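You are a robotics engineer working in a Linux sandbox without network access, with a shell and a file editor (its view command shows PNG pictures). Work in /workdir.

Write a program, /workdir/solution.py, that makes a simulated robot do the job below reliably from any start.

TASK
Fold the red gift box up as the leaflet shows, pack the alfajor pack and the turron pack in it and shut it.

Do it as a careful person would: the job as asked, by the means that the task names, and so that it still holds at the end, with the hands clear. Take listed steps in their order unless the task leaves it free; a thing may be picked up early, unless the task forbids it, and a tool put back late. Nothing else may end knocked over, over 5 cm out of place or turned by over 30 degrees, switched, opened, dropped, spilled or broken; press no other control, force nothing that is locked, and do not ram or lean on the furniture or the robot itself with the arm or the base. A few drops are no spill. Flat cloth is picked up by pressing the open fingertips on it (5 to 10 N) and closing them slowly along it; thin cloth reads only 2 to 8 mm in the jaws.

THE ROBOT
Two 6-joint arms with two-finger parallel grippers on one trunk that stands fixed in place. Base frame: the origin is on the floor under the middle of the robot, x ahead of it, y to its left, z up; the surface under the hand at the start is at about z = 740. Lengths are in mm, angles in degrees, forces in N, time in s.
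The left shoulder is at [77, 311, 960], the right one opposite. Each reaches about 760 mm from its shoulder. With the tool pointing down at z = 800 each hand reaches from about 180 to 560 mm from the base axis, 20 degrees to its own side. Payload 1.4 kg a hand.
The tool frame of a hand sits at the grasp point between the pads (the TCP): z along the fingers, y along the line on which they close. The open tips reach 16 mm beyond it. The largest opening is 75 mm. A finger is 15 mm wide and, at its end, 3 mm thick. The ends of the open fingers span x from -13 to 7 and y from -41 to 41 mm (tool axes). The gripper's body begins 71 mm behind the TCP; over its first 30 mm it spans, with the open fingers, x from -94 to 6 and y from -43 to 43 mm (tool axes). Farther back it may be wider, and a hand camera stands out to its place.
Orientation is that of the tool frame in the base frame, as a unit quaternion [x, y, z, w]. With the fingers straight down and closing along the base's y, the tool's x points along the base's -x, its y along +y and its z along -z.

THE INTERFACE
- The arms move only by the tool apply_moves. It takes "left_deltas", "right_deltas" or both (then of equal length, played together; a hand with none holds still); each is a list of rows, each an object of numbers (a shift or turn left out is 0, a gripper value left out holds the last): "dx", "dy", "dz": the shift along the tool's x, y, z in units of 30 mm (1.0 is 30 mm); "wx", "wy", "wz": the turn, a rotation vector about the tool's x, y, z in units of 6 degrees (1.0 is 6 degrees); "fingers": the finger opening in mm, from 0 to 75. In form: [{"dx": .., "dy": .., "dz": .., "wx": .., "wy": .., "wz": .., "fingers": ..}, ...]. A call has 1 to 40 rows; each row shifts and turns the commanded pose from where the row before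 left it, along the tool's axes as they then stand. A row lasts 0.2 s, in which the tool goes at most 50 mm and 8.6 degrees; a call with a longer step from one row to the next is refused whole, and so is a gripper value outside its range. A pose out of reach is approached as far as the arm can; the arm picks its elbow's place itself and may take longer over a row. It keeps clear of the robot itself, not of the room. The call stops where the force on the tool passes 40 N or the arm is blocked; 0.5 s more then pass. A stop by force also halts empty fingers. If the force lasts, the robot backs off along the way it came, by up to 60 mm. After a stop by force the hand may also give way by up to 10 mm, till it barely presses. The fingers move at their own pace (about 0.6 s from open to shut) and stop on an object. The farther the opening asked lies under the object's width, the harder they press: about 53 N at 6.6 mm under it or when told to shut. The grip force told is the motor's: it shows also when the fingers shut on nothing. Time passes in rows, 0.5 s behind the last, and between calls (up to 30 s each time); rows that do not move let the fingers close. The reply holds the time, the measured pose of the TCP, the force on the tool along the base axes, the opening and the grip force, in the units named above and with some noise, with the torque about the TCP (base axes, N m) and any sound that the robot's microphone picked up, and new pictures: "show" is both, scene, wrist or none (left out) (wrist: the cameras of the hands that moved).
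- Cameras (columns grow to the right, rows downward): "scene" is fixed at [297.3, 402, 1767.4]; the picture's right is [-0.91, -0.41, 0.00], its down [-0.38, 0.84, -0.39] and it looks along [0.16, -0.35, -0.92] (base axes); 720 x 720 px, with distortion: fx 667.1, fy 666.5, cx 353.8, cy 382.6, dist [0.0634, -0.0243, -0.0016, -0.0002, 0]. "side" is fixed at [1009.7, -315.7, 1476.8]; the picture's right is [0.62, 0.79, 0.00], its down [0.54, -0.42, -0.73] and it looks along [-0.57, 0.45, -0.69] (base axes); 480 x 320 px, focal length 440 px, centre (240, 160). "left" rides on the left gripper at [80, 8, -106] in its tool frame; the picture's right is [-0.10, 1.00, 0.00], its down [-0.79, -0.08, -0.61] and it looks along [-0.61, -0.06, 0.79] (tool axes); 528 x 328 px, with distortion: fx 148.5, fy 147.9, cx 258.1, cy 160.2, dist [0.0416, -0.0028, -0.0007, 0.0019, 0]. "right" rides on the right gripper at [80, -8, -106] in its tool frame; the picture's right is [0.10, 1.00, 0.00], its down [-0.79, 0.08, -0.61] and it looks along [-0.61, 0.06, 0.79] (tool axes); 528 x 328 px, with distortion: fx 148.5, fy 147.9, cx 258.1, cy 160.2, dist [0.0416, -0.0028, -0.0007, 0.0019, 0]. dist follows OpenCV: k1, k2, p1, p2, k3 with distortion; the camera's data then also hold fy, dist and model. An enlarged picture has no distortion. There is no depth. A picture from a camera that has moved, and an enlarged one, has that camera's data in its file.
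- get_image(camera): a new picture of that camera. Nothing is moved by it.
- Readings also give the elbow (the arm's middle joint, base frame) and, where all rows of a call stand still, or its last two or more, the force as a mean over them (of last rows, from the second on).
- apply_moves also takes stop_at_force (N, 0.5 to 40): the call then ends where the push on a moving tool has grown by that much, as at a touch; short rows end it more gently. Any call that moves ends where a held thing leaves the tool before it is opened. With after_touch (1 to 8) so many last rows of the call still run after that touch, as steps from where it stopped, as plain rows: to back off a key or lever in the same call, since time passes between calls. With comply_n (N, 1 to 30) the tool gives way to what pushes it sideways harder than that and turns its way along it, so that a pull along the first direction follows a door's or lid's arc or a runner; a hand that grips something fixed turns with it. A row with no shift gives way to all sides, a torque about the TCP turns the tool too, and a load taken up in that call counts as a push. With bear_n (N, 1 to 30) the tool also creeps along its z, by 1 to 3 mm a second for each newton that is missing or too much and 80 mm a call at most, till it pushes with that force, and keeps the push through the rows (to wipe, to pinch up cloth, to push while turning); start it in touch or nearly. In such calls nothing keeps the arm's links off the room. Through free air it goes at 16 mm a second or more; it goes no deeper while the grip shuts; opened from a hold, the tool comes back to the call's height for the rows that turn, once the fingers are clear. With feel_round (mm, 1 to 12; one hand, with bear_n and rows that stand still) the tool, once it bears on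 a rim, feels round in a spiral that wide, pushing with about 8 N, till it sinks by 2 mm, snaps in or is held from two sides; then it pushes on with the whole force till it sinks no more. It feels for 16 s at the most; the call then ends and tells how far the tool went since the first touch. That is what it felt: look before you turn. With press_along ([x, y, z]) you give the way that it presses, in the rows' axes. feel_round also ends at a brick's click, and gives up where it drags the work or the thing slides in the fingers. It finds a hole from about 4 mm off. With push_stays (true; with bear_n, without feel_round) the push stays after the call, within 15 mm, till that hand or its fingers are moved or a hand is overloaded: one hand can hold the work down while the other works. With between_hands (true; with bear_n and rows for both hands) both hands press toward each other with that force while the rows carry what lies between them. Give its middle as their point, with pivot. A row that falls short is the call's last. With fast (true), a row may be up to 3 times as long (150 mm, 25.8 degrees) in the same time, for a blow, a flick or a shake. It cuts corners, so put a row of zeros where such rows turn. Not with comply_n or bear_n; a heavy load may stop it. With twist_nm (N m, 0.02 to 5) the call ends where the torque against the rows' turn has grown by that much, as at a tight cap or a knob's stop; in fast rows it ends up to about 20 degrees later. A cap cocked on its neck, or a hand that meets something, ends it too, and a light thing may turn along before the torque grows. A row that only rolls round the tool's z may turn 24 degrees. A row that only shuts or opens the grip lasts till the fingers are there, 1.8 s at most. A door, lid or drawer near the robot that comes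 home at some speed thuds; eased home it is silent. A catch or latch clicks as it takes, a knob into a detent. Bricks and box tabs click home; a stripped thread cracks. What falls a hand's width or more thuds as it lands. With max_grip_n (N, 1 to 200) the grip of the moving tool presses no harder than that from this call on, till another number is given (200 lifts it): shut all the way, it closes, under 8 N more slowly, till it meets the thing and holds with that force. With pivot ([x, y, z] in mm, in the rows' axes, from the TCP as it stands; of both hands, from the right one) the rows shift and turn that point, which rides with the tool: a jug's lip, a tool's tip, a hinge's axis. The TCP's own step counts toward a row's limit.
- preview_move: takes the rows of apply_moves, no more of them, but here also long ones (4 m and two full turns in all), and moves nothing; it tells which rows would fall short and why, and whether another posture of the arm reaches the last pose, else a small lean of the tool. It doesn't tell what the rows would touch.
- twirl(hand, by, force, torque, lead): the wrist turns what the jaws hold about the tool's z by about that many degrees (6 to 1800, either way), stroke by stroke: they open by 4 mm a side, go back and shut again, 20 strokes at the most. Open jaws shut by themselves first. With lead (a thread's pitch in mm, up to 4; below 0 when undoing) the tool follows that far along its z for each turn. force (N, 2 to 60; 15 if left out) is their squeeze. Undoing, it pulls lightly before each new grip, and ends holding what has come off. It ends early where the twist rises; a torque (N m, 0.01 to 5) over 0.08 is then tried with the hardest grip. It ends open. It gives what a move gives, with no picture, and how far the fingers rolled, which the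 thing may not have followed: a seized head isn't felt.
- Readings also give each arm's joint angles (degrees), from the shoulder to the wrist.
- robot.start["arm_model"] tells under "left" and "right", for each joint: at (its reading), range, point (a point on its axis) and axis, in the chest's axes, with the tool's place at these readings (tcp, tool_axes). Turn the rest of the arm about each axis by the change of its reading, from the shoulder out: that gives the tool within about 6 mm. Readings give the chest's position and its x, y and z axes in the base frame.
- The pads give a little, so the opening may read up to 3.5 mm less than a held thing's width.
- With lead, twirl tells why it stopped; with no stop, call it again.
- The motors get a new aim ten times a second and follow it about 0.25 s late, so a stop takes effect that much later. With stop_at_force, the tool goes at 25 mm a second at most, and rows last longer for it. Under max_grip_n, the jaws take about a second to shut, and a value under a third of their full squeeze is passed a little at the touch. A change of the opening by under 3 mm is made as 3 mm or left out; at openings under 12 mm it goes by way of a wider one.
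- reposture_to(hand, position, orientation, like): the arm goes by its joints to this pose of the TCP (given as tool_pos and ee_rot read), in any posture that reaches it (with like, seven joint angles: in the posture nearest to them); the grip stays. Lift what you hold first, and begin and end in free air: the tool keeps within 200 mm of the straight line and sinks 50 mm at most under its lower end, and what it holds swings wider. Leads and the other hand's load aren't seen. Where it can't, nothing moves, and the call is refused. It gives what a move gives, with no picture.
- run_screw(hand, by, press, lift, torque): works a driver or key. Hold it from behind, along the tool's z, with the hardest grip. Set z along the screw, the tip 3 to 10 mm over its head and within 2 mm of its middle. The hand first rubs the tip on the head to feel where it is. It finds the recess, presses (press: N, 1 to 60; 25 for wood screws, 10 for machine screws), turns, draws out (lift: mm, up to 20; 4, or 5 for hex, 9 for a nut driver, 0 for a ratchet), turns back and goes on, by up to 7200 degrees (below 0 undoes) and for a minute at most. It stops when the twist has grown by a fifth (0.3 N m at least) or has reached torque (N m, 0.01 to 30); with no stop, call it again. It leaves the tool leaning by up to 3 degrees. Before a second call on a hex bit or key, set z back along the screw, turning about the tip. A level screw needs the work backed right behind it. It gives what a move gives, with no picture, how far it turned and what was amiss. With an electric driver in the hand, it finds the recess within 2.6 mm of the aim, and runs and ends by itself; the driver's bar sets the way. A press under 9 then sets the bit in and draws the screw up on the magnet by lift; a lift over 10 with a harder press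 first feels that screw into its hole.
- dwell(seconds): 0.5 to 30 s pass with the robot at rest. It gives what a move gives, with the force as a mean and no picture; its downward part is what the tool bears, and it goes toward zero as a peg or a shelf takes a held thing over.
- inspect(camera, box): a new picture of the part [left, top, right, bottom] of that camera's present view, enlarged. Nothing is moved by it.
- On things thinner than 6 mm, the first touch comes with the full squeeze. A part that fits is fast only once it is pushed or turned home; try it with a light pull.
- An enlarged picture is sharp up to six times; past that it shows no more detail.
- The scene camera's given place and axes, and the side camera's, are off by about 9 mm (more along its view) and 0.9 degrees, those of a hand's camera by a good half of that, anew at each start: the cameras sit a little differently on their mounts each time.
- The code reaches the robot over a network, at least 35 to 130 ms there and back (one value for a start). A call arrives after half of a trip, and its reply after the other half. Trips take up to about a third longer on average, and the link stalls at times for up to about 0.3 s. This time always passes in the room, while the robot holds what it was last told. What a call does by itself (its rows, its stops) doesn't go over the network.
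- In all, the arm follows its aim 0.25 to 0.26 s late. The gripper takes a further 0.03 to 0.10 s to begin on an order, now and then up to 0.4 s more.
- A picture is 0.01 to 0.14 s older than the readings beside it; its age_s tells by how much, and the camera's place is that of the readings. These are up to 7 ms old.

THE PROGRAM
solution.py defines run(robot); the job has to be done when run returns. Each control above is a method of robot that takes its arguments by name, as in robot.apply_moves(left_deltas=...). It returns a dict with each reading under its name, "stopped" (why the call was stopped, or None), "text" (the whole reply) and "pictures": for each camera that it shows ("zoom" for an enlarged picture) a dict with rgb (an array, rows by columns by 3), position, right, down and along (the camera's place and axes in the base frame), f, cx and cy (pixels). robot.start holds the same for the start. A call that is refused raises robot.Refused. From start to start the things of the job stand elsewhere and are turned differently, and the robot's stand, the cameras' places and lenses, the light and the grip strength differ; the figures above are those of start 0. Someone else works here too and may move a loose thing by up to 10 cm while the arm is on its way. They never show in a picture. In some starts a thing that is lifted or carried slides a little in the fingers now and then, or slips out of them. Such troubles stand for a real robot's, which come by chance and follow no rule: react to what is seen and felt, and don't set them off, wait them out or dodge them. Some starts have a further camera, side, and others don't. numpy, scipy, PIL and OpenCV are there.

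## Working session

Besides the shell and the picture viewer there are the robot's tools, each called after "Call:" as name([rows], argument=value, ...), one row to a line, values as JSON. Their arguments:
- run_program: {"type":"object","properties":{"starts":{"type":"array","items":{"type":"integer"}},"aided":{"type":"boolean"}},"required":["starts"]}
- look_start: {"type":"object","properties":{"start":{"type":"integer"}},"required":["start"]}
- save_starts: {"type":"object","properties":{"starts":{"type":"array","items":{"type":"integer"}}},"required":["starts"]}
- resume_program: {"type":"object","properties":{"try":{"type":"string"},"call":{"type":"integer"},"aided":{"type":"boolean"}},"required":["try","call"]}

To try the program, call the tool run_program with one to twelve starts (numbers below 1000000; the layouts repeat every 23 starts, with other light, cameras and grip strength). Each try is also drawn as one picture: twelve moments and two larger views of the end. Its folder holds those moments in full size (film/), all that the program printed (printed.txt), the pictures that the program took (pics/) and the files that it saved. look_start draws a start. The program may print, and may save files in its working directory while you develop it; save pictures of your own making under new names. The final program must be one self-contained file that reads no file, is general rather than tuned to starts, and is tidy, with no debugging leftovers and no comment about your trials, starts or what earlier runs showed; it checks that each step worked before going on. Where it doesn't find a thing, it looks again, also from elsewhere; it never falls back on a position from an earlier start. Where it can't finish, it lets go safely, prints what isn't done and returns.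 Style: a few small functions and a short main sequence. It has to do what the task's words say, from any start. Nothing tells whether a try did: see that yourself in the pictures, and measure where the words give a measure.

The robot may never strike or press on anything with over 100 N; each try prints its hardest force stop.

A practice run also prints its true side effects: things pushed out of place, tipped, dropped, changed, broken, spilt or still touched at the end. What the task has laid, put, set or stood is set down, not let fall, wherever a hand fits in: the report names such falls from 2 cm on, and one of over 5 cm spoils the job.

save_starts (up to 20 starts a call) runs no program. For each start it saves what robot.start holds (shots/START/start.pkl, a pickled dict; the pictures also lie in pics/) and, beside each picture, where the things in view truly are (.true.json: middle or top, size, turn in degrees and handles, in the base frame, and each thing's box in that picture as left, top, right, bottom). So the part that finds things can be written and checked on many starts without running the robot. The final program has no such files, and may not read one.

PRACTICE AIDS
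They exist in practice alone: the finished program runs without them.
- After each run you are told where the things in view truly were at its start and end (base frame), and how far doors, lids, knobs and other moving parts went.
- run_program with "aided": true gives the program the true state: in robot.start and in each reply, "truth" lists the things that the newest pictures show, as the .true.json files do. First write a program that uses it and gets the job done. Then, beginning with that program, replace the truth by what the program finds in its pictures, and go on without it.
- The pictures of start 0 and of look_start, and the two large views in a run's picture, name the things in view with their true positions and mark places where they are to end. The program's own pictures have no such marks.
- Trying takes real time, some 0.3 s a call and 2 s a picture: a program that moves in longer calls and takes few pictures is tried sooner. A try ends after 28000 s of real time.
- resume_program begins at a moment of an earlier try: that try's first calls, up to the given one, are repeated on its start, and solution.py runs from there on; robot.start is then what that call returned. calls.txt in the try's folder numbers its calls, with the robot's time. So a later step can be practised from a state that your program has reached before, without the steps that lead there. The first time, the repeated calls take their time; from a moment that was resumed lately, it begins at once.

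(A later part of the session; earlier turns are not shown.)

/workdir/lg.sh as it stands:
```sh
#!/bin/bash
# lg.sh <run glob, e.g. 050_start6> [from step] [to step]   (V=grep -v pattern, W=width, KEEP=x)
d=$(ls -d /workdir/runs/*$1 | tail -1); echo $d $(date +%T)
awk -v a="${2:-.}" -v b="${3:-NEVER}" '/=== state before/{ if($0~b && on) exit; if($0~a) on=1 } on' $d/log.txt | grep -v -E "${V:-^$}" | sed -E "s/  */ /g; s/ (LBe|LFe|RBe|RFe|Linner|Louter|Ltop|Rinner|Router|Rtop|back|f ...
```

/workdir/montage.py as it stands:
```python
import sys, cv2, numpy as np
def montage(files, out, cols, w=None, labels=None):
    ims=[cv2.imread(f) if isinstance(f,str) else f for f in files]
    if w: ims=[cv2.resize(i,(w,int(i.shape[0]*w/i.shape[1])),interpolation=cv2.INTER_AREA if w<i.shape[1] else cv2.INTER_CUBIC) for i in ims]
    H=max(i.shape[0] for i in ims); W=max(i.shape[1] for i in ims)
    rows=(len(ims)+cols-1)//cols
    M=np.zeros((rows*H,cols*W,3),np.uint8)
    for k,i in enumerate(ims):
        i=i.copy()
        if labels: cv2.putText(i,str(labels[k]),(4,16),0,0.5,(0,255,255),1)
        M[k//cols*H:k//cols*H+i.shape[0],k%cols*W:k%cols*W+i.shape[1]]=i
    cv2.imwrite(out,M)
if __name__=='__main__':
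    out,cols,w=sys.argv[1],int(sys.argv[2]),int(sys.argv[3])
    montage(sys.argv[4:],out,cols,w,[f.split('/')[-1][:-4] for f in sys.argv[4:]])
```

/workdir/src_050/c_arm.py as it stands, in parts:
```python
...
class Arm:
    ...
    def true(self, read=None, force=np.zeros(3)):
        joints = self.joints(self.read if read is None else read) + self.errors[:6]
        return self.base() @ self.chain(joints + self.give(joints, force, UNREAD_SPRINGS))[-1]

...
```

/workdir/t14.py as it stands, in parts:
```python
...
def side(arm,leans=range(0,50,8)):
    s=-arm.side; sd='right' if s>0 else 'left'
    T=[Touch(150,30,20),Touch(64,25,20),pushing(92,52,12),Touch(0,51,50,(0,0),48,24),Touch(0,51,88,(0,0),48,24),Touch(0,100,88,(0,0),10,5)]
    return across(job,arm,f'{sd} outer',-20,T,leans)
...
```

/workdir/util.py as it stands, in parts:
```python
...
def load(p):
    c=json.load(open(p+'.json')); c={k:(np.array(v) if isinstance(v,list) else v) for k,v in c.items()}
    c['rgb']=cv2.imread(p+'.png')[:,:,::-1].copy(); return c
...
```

```bash
cd /workdir; W=200 ./lg.sh 052_start17 raise_front_wall close_right_side | head -90
```

```text
/workdir/runs/052_start17 01:34:28
[90 140s] === state before raise_front_wall call 90
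[91 141s] L tip [416.7 102. 997.9] off [-2.6 3. -2.1] F [-1.7 0.3 -1.3] w 0.0
[92 143s] L tip [361.7 109.5 777.2] off [-0.2 -2.5 2.3] F [0.5 -0.3 -0.1] w 0.0
[92 143s] R tip [384.7 -47.9 798.2] off [0.4 -1.6 -1.8] F [0.9 1. -0.7] w 0.0
[93 144s] L tip [360.7 111.5 753.1] off [-1.1 -0.6 2.2] F [-0.2 0.3 1.5] w 0.0
[94 145s] L tip [358.2 111.5 745.2] off [-3.7 -0.5 0.3] F [-1. -0.6 12.4] w 0.0
[94 145s] drop left -0.7
[95 148s] R tip [366.6 66.1 775.5] off [-1.3 -3.6 -2.5] F [0.1 -3.8 1.3] w 0.0
[96 148s] truth ([389.0, 104.0, 741.0], 6.0, 0) back=78 front=134
[98 157s] R tip [382.7 -26.4 809.9] off [1.2 0.2 -0.1] F [1.8 0.5 -1. ] w 0.0
[99 157s] truth ([389.0, 104.0, 741.0], 6.0, 0) back=78 front=78
[99 157s] scene fit [389.9 95.4] 8.2 [245, 255] {'front': 83}
[100 160s] L tip [357.4 112.9 942.7] off [0.6 0.4 -0.7] F [-0.1 0.2 -0.5] w 0.0
[101 162s] R tip [232.3 -479. 962.7] off [2.3 1. -2.3] F [1.6 -0.7 0.1] w 0.0
[101 162s] === state before fold_left_ears call 101
[102 162s] truth ([389.0, 104.0, 741.0], 6.0, 0) back=78 front=78
[102 162s] scene fit [389.7 95. ] 8.1 [237, 237] {'back': 76}
[103 165s] L tip [237.5 479.5 964.5] off [7.5 -0.5 -0.5] F [1.2 0.9 -1. ] w 0.0
[103 165s] R tip [230.5 -479.5 963.8] off [0.5 0.5 -1.2] F [0.6 0. -0.5] w 0.0
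[104 167s] L tip [375.5 17.1 823.3] off [-1. 0.1 -2.6] F [-0.7 0.5 0.4] w 54.2
[105 167s] truth ([322.0, 327.0, 741.0], 6.0, 0) back=65 front=77
[105 167s] scene fit [299.7 454.9] 56.2 [0, 16] {'back': 90}
[106 167s] truth ([322.0, 327.0, 741.0], 6.0, 0) back=65 front=77
[106 167s] hand fit [299.7 455. ] 56.1 1 {'back': 90}
[106 167s] FAILED fold_left_ears the box is not to be seen
[107 169s] L tip [375. 16.3 821.9] off [-0.8 -0.6 -1.3] F [0.1 0.5 0.4] w 69.2
[107 169s] R tip [230.2 -479.5 963.9] off [-0.1 0. -0.1] F [-0.5 0. 0.5] w 15.0
[108 170s] L tip [377.6 6.7 879.8] off [1.1 1.7 -1.1] F [-1.3 1.7 -0.1] w 69.2
[109 173s] L tip [231. 481.7 966.1] off [1. 1.7 1.1] F [0.2 1.3 0.2] w 69.2
[110 174s] R tip [231.6 -479.5 1023.2] off [1.3 -0. -0.6] F [0.3 1.1 -1.1] w 15.0
[111 175s] R tip [230.8 -479.5 964.2] off [0.8 0.5 -0.8] F [-0.2 0.7 0.5] w 15.0
[112 175s] truth ([322.0, 327.0, 741.0], 6.0, 0) back=65 front=77 flap=-3
[112 175s] scene fit [313.7 313.9] 8.6 [21, 271] {'back': 62}
[113 175s] truth ([322.0, 327.0, 741.0], 6.0, 0) back=65 front=77 flap=-3
[113 175s] scene fit [313.8 313.9] 8.7 [273, 274] {'back': 62}
[114 177s] L tip [229.5 480.7 965.8] off [-0.5 0.7 0.8] F [1. 0.7 -0.1] w 69.2
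[114 177s] R tip [230.4 -479.2 964.1] off [0.4 0.8 -0.9] F [0. 0.1 -0.1] w 15.0
[115 179s] L tip [303.8 233.5 828.9] off [2.4 -2.2 3. ] F [-0.5 0.3 -0.6] w 54.2
[116 179s] truth ([347.0, 105.0, 769.0], -5.0, 27) back=63 front=77 flap=-3
[116 179s] scene fit [357.5 114.9] -2.8 [8, 119] {'back': -12}
[117 179s] truth ([347.0, 105.0, 769.0], -5.0, 27) back=63 front=77 flap=-3
[117 179s] hand fit [357.3 114.9] -2.7 5 {'back': -15}
[118 181s] L tip [331.9 39.9 826.6] off [2.2 -0.8 0.7] F [0.3 -0.1 -0.2] w 54.2
[119 181s] truth ([347.0, 105.0, 769.0], -5.0, 27) back=63 front=77
[119 181s] scene fit [349.6 114.9] -3.3 [75, 66] {'back': 73}
[120 181s] truth ([347.0, 105.0, 769.0], -5.0, 27) back=63 front=77
[120 181s] hand fit [348.7 111.1] -2.4 58 {'back': 56}
[121 184s] L tip [322.5 46.9 772.7] off [0.6 -0.4 0.8] F [0.1 1.3 0.2] w 2.0
[122 189s] L tip [368. 147.7 772.1] off [-0.2 -0.5 0.1] F [1.3 -0.9 0.3] w 2.0
[123 189s] truth ([429.0, 136.0, 755.0], -88.0, 11) back=64 front=68
[125 192s] L tip [314.2 143.5 839.1] off [-1.3 -0.1 0.4] F [0.6 -0.6 0.6] w 30.0
[126 195s] L tip [230.9 479.1 962.6] off [0.9 -0.9 -2.4] F [0. -0.2 -0.6] w 30.0
[127 197s] L tip [336.8 281.2 801.3] off [2.3 1.4 -1.5] F [-0.2 0.9 1.1] w 0.0
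[127 197s] R tip [440.9 -49.8 779. ] off [-0.2 5.3 5. ] F [0.1 0.4 0. ] w 0.0
[128 197s] truth ([428.0, 136.0, 742.0], -88.0, 0) front=69
[128 197s] scene fit [423.6 129.7] -85.6 [154, 158] {'back': 64}
[129 197s] truth ([428.0, 136.0, 742.0], -88.0, 0) front=69
[129 197s] hand fit [422.7 125.8] -86.1 216 {'back': 65}
[130 199s] R tip [424.4 -55.9 751.4] off [-0.9 3.5 1.6] F [0.5 0.5 0.1] w 0.0
[131 200s] R tip [426.1 -57. 746.7] off [0.8 2.4 2.9] F [0.8 1. 18.5] w 0.0
[131 200s] drop right -6.9
[132 204s] L tip [386.4 185.5 770.5] off [-2.4 -0.2 -0.1] F [0.2 0.7 -0.8] w 0.0
[133 204s] truth ([428.0, 136.0, 742.0], -88.0, 0) back=67 front=73 LFe=137
[135 211s] L tip [360.5 280.5 779. ] off [-1.9 -0.7 -1. ] F [-0.8 -0.6 -0.9] w 0.0
[136 216s] L tip [454.4 190.7 776.2] off [-1.4 0.4 -0.5] F [-1.8 1.1 1.4] w 0.0
[137 216s] truth ([428.0, 136.0, 742.0], -88.0, 0) back=66 front=71 LBe=134 LFe=79
[139 223s] L tip [468.6 288.9 780. ] off [-1.9 0.3 -1.2] F [-0.9 -1. 0.7] w 0.0
[140 224s] R tip [423.9 -57.4 799. ] off [0.3 1.4 -1.1] F [0.3 -0.4 0.9] w 0.0
[141 226s] L tip [322.7 276.3 801.3] off [-0.3 -1.1 0.5] F [0.7 0. -0.1] w 0.0
[142 226s] truth ([428.0, 136.0, 742.0], -88.0, 0) front=71 LBe=77 LFe=79
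[142 226s] scene fit [426.2 130. ] -85.7 [215, 224] {'back': 64, 'left front ear': 84, 'left back ear': 81}
[143 226s] truth ([428.0, 136.0, 742.0], -88.0, 0) front=71 LBe=77 LFe=79
[143 226s] hand fit [425.5 126.6] -85.2 200 {'back': 65, 'left front ear': 93, 'left back ear': 84}
[144 229s] L tip [319.6 275.1 840.3] off [-2.9 -1.1 -0.9] F [0.7 1.3 -0.7] w 0.0
[144 229s] === state before fold_right_ears call 144
[145 229s] truth ([428.0, 136.0, 742.0], -88.0, 0) front=71 LBe=77 LFe=79
[145 229s] scene fit [426.2 129.9] -85.8 [212, 212] {'back': 64}
[146 231s] R tip [350.1 -32.6 801.9] off [1.1 1.7 1.2] F [-1.2 -0.2 1.5] w 0.0
[146 231s] L tip [401.7 314.5 774.1] off [-0.8 0.9 1.1] F [0.3 0. 0.4] w 0.0
[147 231s] truth ([428.0, 136.0, 742.0], -88.0, 0) front=71 LBe=77 LFe=79
[147 231s] scene fit [426. 129.4] -85.8 [239, 240] {'back': 64}
[148 231s] truth ([428.0, 136.0, 742.0], -88.0, 0) front=71 LBe=77 LFe=79
[148 231s] hand fit [430.4 130.2] -86.0 199 {'back': 65}
[149 233s] L tip [404.2 314.8 748.4] off [-3.2 0.8 -0.6] F [-0.9 0.4 1.3] w 0.0
[150 234s] L tip [407.6 314.3 742.3] off [0.1 0.3 -0.7] F [2.5 0. 16.6] w 0.0
[150 234s] drop left -1.5
[151 238s] R tip [402. 66.5 773. ] off [-1. 0.5 0.4] F [0.1 -1.2 1.2] w 0.0
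[152 238s] truth ([428.0, 136.0, 742.0], -88.0, 0) back=66 front=73 LBe=77 LFe=79 RFe=132
[154 244s] R tip [388.9 -32.4 780.2] off [-0.5 -0.2 -0.4] F [0.9 0.3 -0.2] w 0.0
```

```bash
cd /workdir && W=170 ./lg.sh 052_start17 lead_wings_in | head -60; ls runs/052_start17/pics | grep png | tail -25 | tr '\n' ' '
```

```text
/workdir/runs/052_start17 01:34:49
[315 533s] === state before lead_wings_in call 315
[316 535s] L tip [481.8 245.5 930.3] off [-1.1 -0.3 -1.4] F [-0.6 -0.8 -0.1] w 47.2
[316 535s] R tip [501.5 -4.3 932. ] off [-1.7 1.1 0.3] F [1.2 0.5 0. ] w 47.2
[317 535s] truth ([453.0, 124.0, 741.0], -89.0, 0) Linner=94 Lwing=49 Ltop=85 Rinner=99 Rwing=59 Rtop=80 flap=55
[317 535s] scene fit [452.2 117.4] -86.4 [191, 190] {'lid': 3}
[318 535s] truth ([453.0, 124.0, 741.0], -89.0, 0) Linner=94 Lwing=49 Ltop=85 Rinner=99 Rwing=59 Rtop=80 flap=55
[319 535s] truth ([453.0, 124.0, 741.0], -89.0, 0) Linner=94 Lwing=49 Ltop=85 Rinner=99 Rwing=59 Rtop=80 flap=55
[319 535s] hand fit [452.9 115. ] -86.9 182 {'lid': 3}
[320 539s] L tip [494.4 189.3 884.6] off [-2.8 2.8 -2.1] F [-2.3 0.1 -0.4] w 38.2
[320 539s] R tip [502.7 44.8 886.4] off [-1.9 -3.9 -0.3] F [-1.7 -3.3 0.6] w 38.2
[321 539s] truth ([453.0, 123.0, 741.0], -89.0, 0) Linner=94 Lwing=112 Ltop=85 lid=-3 Rinner=99 Rwing=108 Rtop=80 flap=55
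[322 542s] L tip [439.8 184.6 844.8] off [3.4 1.5 2.5] F [-0.2 0.9 1.5] w 34.4
[322 542s] R tip [445.3 43.4 843.9] off [1.6 -2. 1.6] F [0.6 -0.7 0.6] w 34.2
[323 542s] truth ([451.0, 122.0, 742.0], -90.0, 0) Linner=94 Lwing=117 Ltop=85 lid=48 Rinner=99 Rwing=109 Rtop=80
[325 553s] L tip [446.5 228.2 943. ] off [-0.7 -1.6 -1.5] F [-1. -0.2 0. ] w 42.4
[325 553s] R tip [459.7 -1.2 943.8] off [0.2 -1.3 -0.8] F [-0.5 0.7 -0.5] w 42.4
[326 553s] truth ([450.0, 123.0, 741.0], -90.0, 0) Linner=94 Lwing=85 Ltop=85 lid=28 Rinner=99 Rwing=85 Rtop=80 flap=55
[326 553s] === state before shut_lid call 326
[327 553s] truth ([450.0, 123.0, 741.0], -90.0, 0) Linner=94 Lwing=85 Ltop=85 lid=28 Rinner=99 Rwing=85 Rtop=80 flap=55
[327 553s] scene fit [449.1 116.8] -87.1 [116, 112] {}
[328 555s] R tip [458.9 -71.9 854. ] off [0.1 1. 4. ] F [0.1 0.2 0.2] w 75.0
[329 555s] truth ([450.0, 123.0, 741.0], -90.0, 0) Linner=94 Lwing=85 Ltop=85 lid=28 Rinner=99 Rwing=85 Rtop=80 flap=55
[329 555s] side look 123 {'lid': 29, 'flap': 52}
[330 557s] L tip [454.3 118.4 952.4] off [-0.1 1.3 -0.5] F [-0.9 -0.4 -0.6] w 68.4
[331 557s] truth ([450.0, 123.0, 741.0], -90.0, 0) Lwing=85 Ltop=85 lid=28 Rinner=99 Rwing=85 Rtop=80 flap=55
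[331 557s] scene fit [449.5 117.1] -87.5 [128, 129] {}
[332 557s] truth ([450.0, 123.0, 741.0], -90.0, 0) Lwing=85 Ltop=85 lid=28 Rinner=99 Rwing=85 Rtop=80 flap=55
[332 557s] hand fit [450.8 115.5] -87.3 79 {}
[333 561s] L tip [441. 118.1 878.2] off [-13.6 2.4 0.5] F [-1.8 0.8 3.4] w 40.8
[334 561s] truth ([455.0, 124.0, 741.0], -90.0, 0) Linner=94 Lwing=87 Ltop=85 lid=37 Rinner=99 Rwing=88 Rtop=80 flap=92
[335 566s] L tip [415.4 116.7 825.2] off [-0.8 2.8 -0.3] F [-1.3 0.9 1.9] w 37.8
[336 566s] truth ([470.0, 122.0, 741.0], -90.0, 0) Linner=94 Lwing=89 Ltop=85 lid=74 Rinner=99 Rwing=89 Rtop=80 flap=65
[337 569s] L tip [394.5 112.9 807.1] off [3. 0.2 1.3] F [-1.8 -0.1 14.3] w 74.8
[339 577s] L tip [390.7 115.5 864.3] off [-0.8 2.7 -1.5] F [-1.1 1.5 -1.3] w 74.8
[340 579s] L tip [229.6 477.3 962.9] off [-0.4 -2.7 -2.1] F [0.5 -0.7 -0.3] w 74.8
[341 579s] truth ([467.0, 123.0, 741.0], -89.0, 0) Lwing=88 lid=62 Rinner=99 Rwing=88 Rtop=80 flap=44
[341 579s] scene fit [464.7 117. ] -85.9 [89, 108] {}
[342 581s] R tip [478.8 -71.5 852.1] off [0.4 1. 2.1] F [-1. -0.6 0.5] w 75.0
[343 581s] truth ([467.0, 123.0, 741.0], -89.0, 0) Lwing=88 lid=62 Rinner=99 Rwing=88 Rtop=80 flap=44
[343 581s] side look 113 {'lid': 62, 'flap': 112}
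[344 584s] R tip [232.6 -481.5 962.4] off [2.6 -1.5 -2.6] F [0.1 -0.1 -0.9] w 75.0
[345 584s] truth ([467.0, 123.0, 741.0], -89.0, 0) Linner=94 Lwing=88 Ltop=85 flap=44
[345 584s] FAILED shut_lid the lid is not shut
[346 584s] L tip [227.7 476.1 962.3] off [-1.5 -2. -0.6] F [0.1 -0.5 0.4] w 74.8
[346 584s] R tip [233.5 -482.3 961.8] off [0.9 -0.8 -0.6] F [0.7 0.5 0.3] w 75.0
[347 586s] L tip [226.4 474. 991.4] off [-1.4 -2.2 -0.9] F [-0.2 0. 0.4] w 74.8
[348 587s] L tip [229.1 478.8 966. ] off [-0.9 -1.2 1. ] F [-0.4 -0.8 -0.2] w 74.8
[349 588s] R tip [233.2 -482.5 1021.7] off [-0. -0.1 -0. ] F [-0.4 0.9 -0.3] w 75.0
[350 589s] R tip [231.6 -480.4 966.1] off [1.6 -0.4 1.1] F [0.8 0. 0.6] w 75.0
[351 589s] truth ([467.0, 123.0, 741.0], -89.0, 0) Linner=94 Lwing=88 Ltop=85 flap=44
[351 589s] scene fit [461.2 115.4] 94.0 [84, 109] {}
[352 589s] truth ([467.0, 123.0, 741.0], -89.0, 0) Linner=94 Lwing=88 Ltop=85 flap=44
[352 589s] scene fit [461.2 115.4] 94.1 [112, 112] {}
[352 589s] FAILED shut_lid the right hand cannot reach [451. 318. 859.]
[353 591s] L tip [229.1 478.4 966. ] off [0. -0.5 -0.1] F [0. 1.4 0.3] w 74.8
[353 591s] R tip [231.6 -480.4 966.5] off [0.2 -0. 0.4] F [-1. 1.2 -0.9] w 75.0
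[354 592s] L tip [227.7 476.4 994.6] off [-1.3 -1.6 -1.4] F [0.7 0.3 -0.4] w 74.8
[355 593s] L tip [228.8 477.7 964.1] off [-1.2 -2.3 -0.9] F [-0.2 0. 0.3] w 74.8
[356 594s] R tip [231.6 -481.7 1025.8] off [-0.4 -0.7 -0.8] F [-1.3 -0.3 -0.5] w 75.0
330_scene.png 332_scene.png 333_left.png 334_right.png 339_zoom.png 342_zoom.png 347_scene.png 348_left.png 349_right.png 351_zoom.png 353_zoom.png 356_zoom.png 357_scene.png 359_right.png 361_scene.png 362_left.png 364_right.png 366_right.png 371_scene.png 373_right.png 375_zoom.png 381_scene.png 382_scene.png 388_scene.png 389_scene.png 
```

View /workdir/runs/052_start4/pics/002_scene.png

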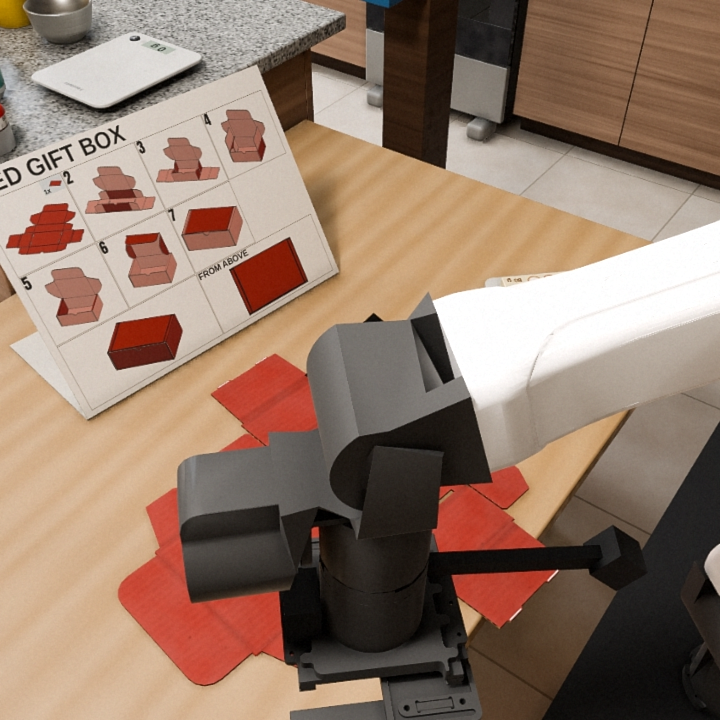

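```bash
cd /workdir && cat load.py; cat > t33.py <<'E'
import json,glob,numpy as np
np.set_printoptions(precision=2,suppress=True,linewidth=200)
for n in range(23):
    f=sorted(glob.glob(f'shots/{n}/pics/*scene.json'))[0]; d=json.load(open(f))
    t=json.load(open(f.replace('.json','.true.json')))
    b=[x for x in (t if isinstance(t,list) else t['things']) if x['name']=='red gift box'][0]
    print(n,np.round(d['position']),np.array(d['along']),round(d['f']),b['centre'][:2],b['yaw'], 'side' if glob.glob(f'shots/{n}/pics/*side.json') else '')
for f in sorted(glob.glob('runs/*/pics/000_scene.json')):
    n=int(f.split('/')[1].split('start')[1])
    if n>22 or '052' in f: d=json.load(open(f)); print(f.split('/')[1],np.round(d['position']),np.array(d['along']),round(d['f']))
E
python3 t33.py | awk '!s[$2$3$4$5]++'
```

```text
import glob,pickle,json,time
_src=''.join(open(f).read() for f in sorted(glob.glob('/workdir/src/*.py')))
class _Dev:
    def log(s,*a): print(*a)
    def __getattr__(s,n): return lambda *a,**k: None
dev=_Dev()
exec(_src)
np.set_printoptions(precision=1,suppress=True,linewidth=220)
from montage import montage
def loadpic(p):
    c=json.load(open(p+'.json')); c['rgb']=cv2.imread(p+'.png')[:,:,::-1].copy(); return c
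0 [ 297.  402. 1767.] [ 0.16 -0.35 -0.92] 667 [480.0, 84.0] 8.0 side
1 [ 209. -350. 1786.] [ 0.16  0.35 -0.92] 773 [376.0, 114.0] 145.0 side
2 [ 186.  247. 2175.] [ 0.18 -0.15 -0.97] 885 [469.0, 257.0] -114.0 side
3 [ 219.  458. 2108.] [ 0.16 -0.24 -0.96] 876 [480.0, 198.0] -34.0 side
4 [ 106.  719. 1498.] [ 0.43 -0.57 -0.7 ] 830 [465.0, 211.0] -8.0 side
5 [ 318.  307. 1786.] [ 0.15 -0.23 -0.96] 600 [436.0, 165.0] -73.0 side
6 [ 105.  -15. 2195.] [ 0.26  0.06 -0.96] 903 [442.0, 113.0] -122.0 side
7 [ 311.   30. 1875.] [ 0.17 -0.11 -0.98] 580 [497.0, 104.0] -3.0 side
8 [ 590.   -8. 1812.] [-0.11  0.04 -0.99] 662 [539.0, 106.0] 27.0 side
9 [ 677.  -49. 1873.] [-0.18 -0.03 -0.98] 685 [462.0, 107.0] -48.0 side
10 [ 274.   90. 1868.] [ 0.12 -0.05 -0.99] 526 [488.0, 144.0] 23.0 side
11 [ 728. -289. 2136.] [-0.27  0.2  -0.94] 1001 [354.0, 145.0] -111.0 side
12 [ 182.  159. 1811.] [ 0.22 -0.2  -0.95] 510 [461.0, 180.0] 67.0 side
13 [ 391.  311. 1743.] [ 0.02 -0.36 -0.93] 819 [387.0, 36.0] -50.0 side
14 [ 227. -469. 2114.] [ 0.17  0.33 -0.93] 1001 [447.0, 143.0] -117.0 side
15 [ 215.  198. 1841.] [ 0.2  -0.04 -0.98] 428 [415.0, 187.0] -57.0 side
16 [ 199.  221. 1836.] [ 0.25 -0.23 -0.94] 595 [484.0, 112.0] -61.0 side
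17 [  98. -183. 1782.] [ 0.27  0.24 -0.93] 755 [345.0, 132.0] -22.0 side
18 [ 337. -340. 1777.] [ 0.13  0.35 -0.93] 803 [455.0, 107.0] -83.0 side
19 [ 552.  222. 1825.] [-0.16 -0.14 -0.98] 618 [421.0, 186.0] -58.0 side
20 [ 344.  211. 1792.] [ 0.16 -0.26 -0.95] 743 [448.0, 135.0] -121.0 side
21 [ 273.   26. 1863.] [ 0.23 -0.05 -0.97] 573 [572.0, 226.0] 65.0 side
22 [ 665. -159. 1776.] [-0.24  0.15 -0.96] 735 [393.0, 79.0] -51.0 side
009_start41 [ 651.  -29. 1823.] [-0.17 -0.04 -0.98] 758
009_start64 [ 734.  -76. 1744.] [-0.26  0.16 -0.95] 756
```

```bash
cd /workdir && cat pin.py | head -30; W=150 ./lg.sh 052_start22 loosen_flap raise_back | grep -v -E "scene fit|drop" | sed -n 1,42p; W=150 ./lg.sh 052_start3 loosen_front loosen_flap | sed -n 1,40p | tail -22
```

```text
import sys,re,glob
for d in sorted(glob.glob(f'runs/{sys.argv[1]}*')):
    L=open(d+'/log.txt').read().split('\n'); on=None
    for i,l in enumerate(L):
        m=re.search(r'state before (\w+)',l)
        if m: on=m[1] if m[1].startswith('loosen') else None
        if on and 'drop left' in l:
            blk=L[i-1:i+7]
            print(d[5:],on[7:],l.split()[-1],' | '.join(re.sub(r' +',' ',re.search(r'off .*',x)[0][4:]).replace('[ ','[') for x in blk[:5] if 'off [' in x),[re.search(r'(front|flap)=.*',x)[0] for x in blk if 'truth' in x and '=' in x][:1])
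/workdir/runs/052_start22 01:40:08
[74 97s] === state before loosen_flap call 74
[75 99s] L tip [331.7 366. 774.4] off [-2.8 6.4 3. ] F [0.4 -0.7 0.7] w 66.9
[77 99s] hand fit [369.1 90.4] 7.1 125 {}
[78 100s] L tip [331.1 367.1 749.8] off [-4.2 5.5 2.4] F [-1.3 -1.6 0.3] w 66.9
[79 101s] L tip [333.4 368.2 741.9] off [-1.9 6.6 0.5] F [0.5 0.5 5.7] w 66.9
[80 102s] L tip [333.4 367.9 741.8] off [-1.9 6.2 -0.2] F [0.4 -0.1 20.5] w 66.9
[81 104s] L tip [334.5 356.5 744.2] off [-1.6 1.5 -1.7] F [0.8 -0.9 17.6] w 42.6
[83 106s] L tip [333.9 357.7 813. ] off [-0.6 1.2 -1.2] F [0.7 0.8 -0.5] w 67.5
[84 107s] L tip [335.2 362.8 773.2] off [-0.1 1.2 1.8] F [-1.4 0.7 0. ] w 67.5
[86 107s] hand fit [369. 89.1] 7.3 122 {}
[87 108s] L tip [334.5 362.5 749.5] off [0.2 2.3 2.1] F [0.4 -0.2 0.6] w 67.5
[88 109s] L tip [333.2 363.2 741.1] off [-1.1 3. -0.3] F [-0.3 0.4 0. ] w 67.5
[89 110s] L tip [333.4 363.9 740.6] off [-0.8 3.7 -0.9] F [-0.5 2. 16.7] w 67.5
[90 113s] L tip [334.3 357.7 744.8] off [-0.8 4. -0.8] F [-0.1 2.2 18. ] w 54.0
[91 117s] L tip [334.8 342.7 759.5] off [-1.8 1.2 -6.9] F [-0.9 2.3 15.2] w 40.6
[93 119s] L tip [334.1 342.7 831.3] off [-0.7 0. 1.8] F [0.9 -0.3 -0.9] w 67.5
[94 120s] L tip [335. 363.2 772.4] off [0.8 3. 1. ] F [0.2 -0.5 0.9] w 67.5
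[96 120s] hand fit [368.5 91.5] 7.4 122 {}
[97 122s] L tip [335.1 365. 749.5] off [2. 2.4 2.1] F [0.4 0.3 1.3] w 67.5
[98 123s] L tip [333.8 366. 740.9] off [0.7 3.4 -0.5] F [-0.4 -1. 2. ] w 67.5
[99 124s] L tip [336.1 366.7 742.2] off [3. 4.1 -0.3] F [2.9 1.2 19.5] w 67.5
[100 127s] L tip [336.1 355.1 744.1] off [2.1 -0.9 -2.2] F [1.6 -0.4 17.3] w 40.3
[102 128s] L tip [334.3 356.2 815.6] off [-1.8 1.1 1.5] F [0.1 -0.6 -1. ] w 67.2
[103 129s] L tip [332.2 362.3 772.2] off [-0.9 -0.3 0.8] F [0.3 -0.1 0.8] w 67.2
[105 129s] hand fit [368.8 90.3] 7.7 118 {}
[106 130s] L tip [330.3 362.3 747.5] off [-2.1 1.1 0.1] F [-0.5 0.5 0.1] w 67.2
[107 131s] L tip [331.9 364. 741.3] off [-0.5 2.8 -0.1] F [0.1 0.8 3.8] w 67.2
[108 132s] L tip [332. 364.3 740.8] off [-0.4 3.1 -1.3] F [0. 0.3 20.3] w 67.2
[109 135s] L tip [332.4 352.9 743.2] off [-0.8 -1.7 -2.7] F [-0.9 -1.7 15.5] w 40.9
[111 137s] L tip [331.9 355.1 812.9] off [-0.5 2.2 -0.3] F [0.7 0.4 -0.1] w 66.9
[112 138s] L tip [333.2 363.5 771.6] off [0.9 2.3 0.3] F [-0.3 -0.7 0. ] w 66.9
[114 138s] hand fit [368.6 90. ] 7.9 109 {}
[115 139s] L tip [331. 363.1 749. ] off [0. 2.3 1.6] F [0.1 0.6 0.1] w 66.9
[116 140s] L tip [332.5 363.9 740.5] off [1.5 3.1 -0.9] F [0.3 1. 3.9] w 66.9
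[117 141s] L tip [333.5 364.4 740.9] off [2.5 3.6 -0.6] F [1.3 0.9 20.1] w 66.9
[118 143s] L tip [333.2 357.9 744.2] off [1.3 3.6 -1.4] F [0.2 1.6 16.8] w 53.2
[119 148s] L tip [334.9 342.6 759. ] off [1.3 0.6 -7.4] F [-0.4 -0.2 18. ] w 39.8
[121 150s] L tip [334.4 343.5 830.9] off [-0.5 0.8 1.9] F [1.7 -0.5 -0.6] w 67.8
[122 151s] L tip [330.2 363.8 772.9] off [-0.8 3.1 1.5] F [-0.9 0.4 0.4] w 67.8
[124 151s] hand fit [368.8 90.8] 8.2 124 {}
[125 152s] L tip [327.8 363.6 749.1] off [-2.2 2.2 1.7] F [-0.3 0.3 0.1] w 67.8
[41 52s] drop right -3.1
[42 57s] L tip [314.1 406. 743.1] off [4.8 5. 0.1] F [1.4 2.6 8.5] w 0.0
[42 57s] R tip [533.2 84.2 748.3] off [3.3 6.8 1.6] F [0.9 4.9 7.3] w 0.0
[43 58s] L tip [311.7 405.7 831.2] off [-1.1 0.9 -1.1] F [0.6 0.2 0.7] w 0.0
[43 58s] R tip [531.1 79.3 829.8] off [-0.4 -1.2 -3.5] F [0.9 -0.2 -0.8] w 0.0
[44 58s] scene fit [404.6 157.4] 6.1 [216, 216] {}
[45 62s] R tip [235.1 -482.2 967.3] off [5.1 -2.2 2.3] F [-1.3 -0.9 -0.9] w 0.0
[46 63s] L tip [389.5 60.4 774. ] off [-0.5 2.2 2.8] F [-1.2 1.2 0.2] w 75.1
[47 63s] scene fit [404.5 157.7] 6.0 [228, 228] {}
[48 63s] hand fit [404.5 156.2] 6.2 94 {}
[49 65s] L tip [389.9 58. 748. ] off [-0.2 1.1 0.7] F [0.1 0.1 0.3] w 75.1
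[50 66s] L tip [390.5 57. 742. ] off [0.4 0.1 0.8] F [0.2 1.7 8.3] w 74.8
[50 66s] drop left 0.6
[51 67s] L tip [391. 55.8 741.2] off [0.9 -1.1 -0.8] F [0.4 -0.4 17.1] w 74.8
[52 68s] !! stopped in row 4 (left hand): the force on the tool passed its limit at 40 N (the readings are from after the stop); the commanded pose is
[52 68s] L tip [390.9 61.7 741.5] off [1.5 -1.8 -4.8] F [1.2 -0.5 4.6] w 64.3
[52 68s] FAILED loosen_front a move was cut short: stopped in row 4 (left hand): the force on the tool passed its limit at 40 N (the readings are from
[53 69s] L tip [391.5 59.1 742.2] off [1.5 -3. 1.5] F [0.4 -1.9 6.2] w 74.8
[53 69s] R tip [234.4 -482.5 967. ] off [0.2 -0.1 0.1] F [0.6 -0.2 0.8] w 15.1
[54 70s] L tip [391.6 59.6 798.9] off [1. 0.2 -2.2] F [1.2 -0.8 -0.3] w 75.1
[55 72s] L tip [227.4 487.7 961.7] off [-2.6 7.7 -3.3] F [-0.4 1. 0.3] w 75.1
[56 73s] R tip [234.1 -482. 998.5] off [-0.5 0.3 1.6] F [-0.6 0.4 -1. ] w 15.1
```

```bash
cd /workdir && W=190 ./lg.sh 052_start13 learn_arms loosen_flap | grep -v "^\[[0-9]* [0-9]*s\] [LR] tip.*w 7[45]" | sed -n 1,26p; grep -A12 -E "^ *4[1-3][ :]" runs/052_start13/calls.txt | head -8 | cut -c1-250
```

```text
/workdir/runs/052_start13 01:40:08
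[2 2s] === state before learn_arms call 2
[18 18s] scene fit [376. 44.] -48.0 [312, 312] {}
[18 18s] calibrated left [0.9 0.1 0.8 1.8 0.5 1.6 -6.5 2. -3.1 0.4 -0.7 0.4 3.7 5.4 2. -0.4 -0.6 -0.4] [175, 216, 228, 247, 167, 217, 178]
[34 38s] scene fit [376. 44.] -48.0 [312, 312] {}
[34 38s] calibrated right [1.6 1.7 -0.8 -1.5 1.8 2.8 -9.3 -3.3 -4.7 0.6 -1.1 0.7 0.2 5.3 -1.9 -0.3 0.1 0.5] [217, 165, 241, 204, 228, 232, 169]
[34 38s] === state before loosen_front call 34
[35 38s] scene fit [376. 44.] -48.0 [312, 312] {}
[35 38s] stroke 14 of 14 [array([[-45., 267., 0.]]), array([[116., -90., 0.]])]
[36 45s] L tip [546.2 254.9 771.3] off [1.9 -1.2 1.6] F [0.5 -0.5 1.1] w 0.0
[36 45s] R tip [387.1 -103.8 769.7] off [0.4 -1.4 1.7] F [0. 0.9 0. ] w 0.0
[37 45s] scene fit [375.9 44. ] -48.0 [170, 170] {}
[38 46s] L tip [544.4 255. 751.7] off [0.1 -1.1 1. ] F [-1.3 0.1 -0.5] w 0.0
[38 46s] R tip [386.5 -104.7 749.8] off [-0.3 -2.2 0.8] F [0. 0.8 0.2] w 0.0
[39 47s] L tip [544.4 255.5 744.8] off [0. -0.7 0.1] F [0.6 -0.8 9.9] w 0.0
[39 47s] R tip [386.3 -103.3 737.4] off [-0.4 -0.9 -5.6] F [-1.4 -0.6 1.8] w 0.0
[39 47s] drop left 0.1
[39 47s] drop right -5.6
[40 48s] L tip [542.7 256. 749.1] off [-1.6 -0.1 -1.5] F [0.1 -0.1 -0.8] w 0.0
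[40 48s] R tip [386.7 -103.1 747.3] off [-0. -0.7 -1.7] F [0.6 -0.1 -0.2] w 0.0
[41 49s] L tip [541.9 256.7 743.4] off [-2.4 0.6 -1.2] F [-1.5 0.3 7.6] w 0.0
[41 49s] R tip [388.1 -102.9 743.3] off [1.4 -0.5 0.3] F [0.1 -0.4 9.6] w 0.0
[41 49s] drop left -1.1
[41 49s] drop right -5.4
[42 53s] !! stopped in row 15 (right hand): the force on the tool passed its limit at 40 N (the readings are from after the stop); the commanded pose is now the measured one
[42 53s] L tip [317.1 346.4 743.1] off [7.7 1.3 0.1] F [-0.1 0. -0.3] w 0.0
41 49.1 s apply_moves
42 53.0 s apply_moves
43 54.0 s apply_moves
44 55.2 s apply_moves
45 56.5 s apply_moves
46 57.7 s apply_moves
47 60.1 s apply_moves
48 60.2 s get_image
```

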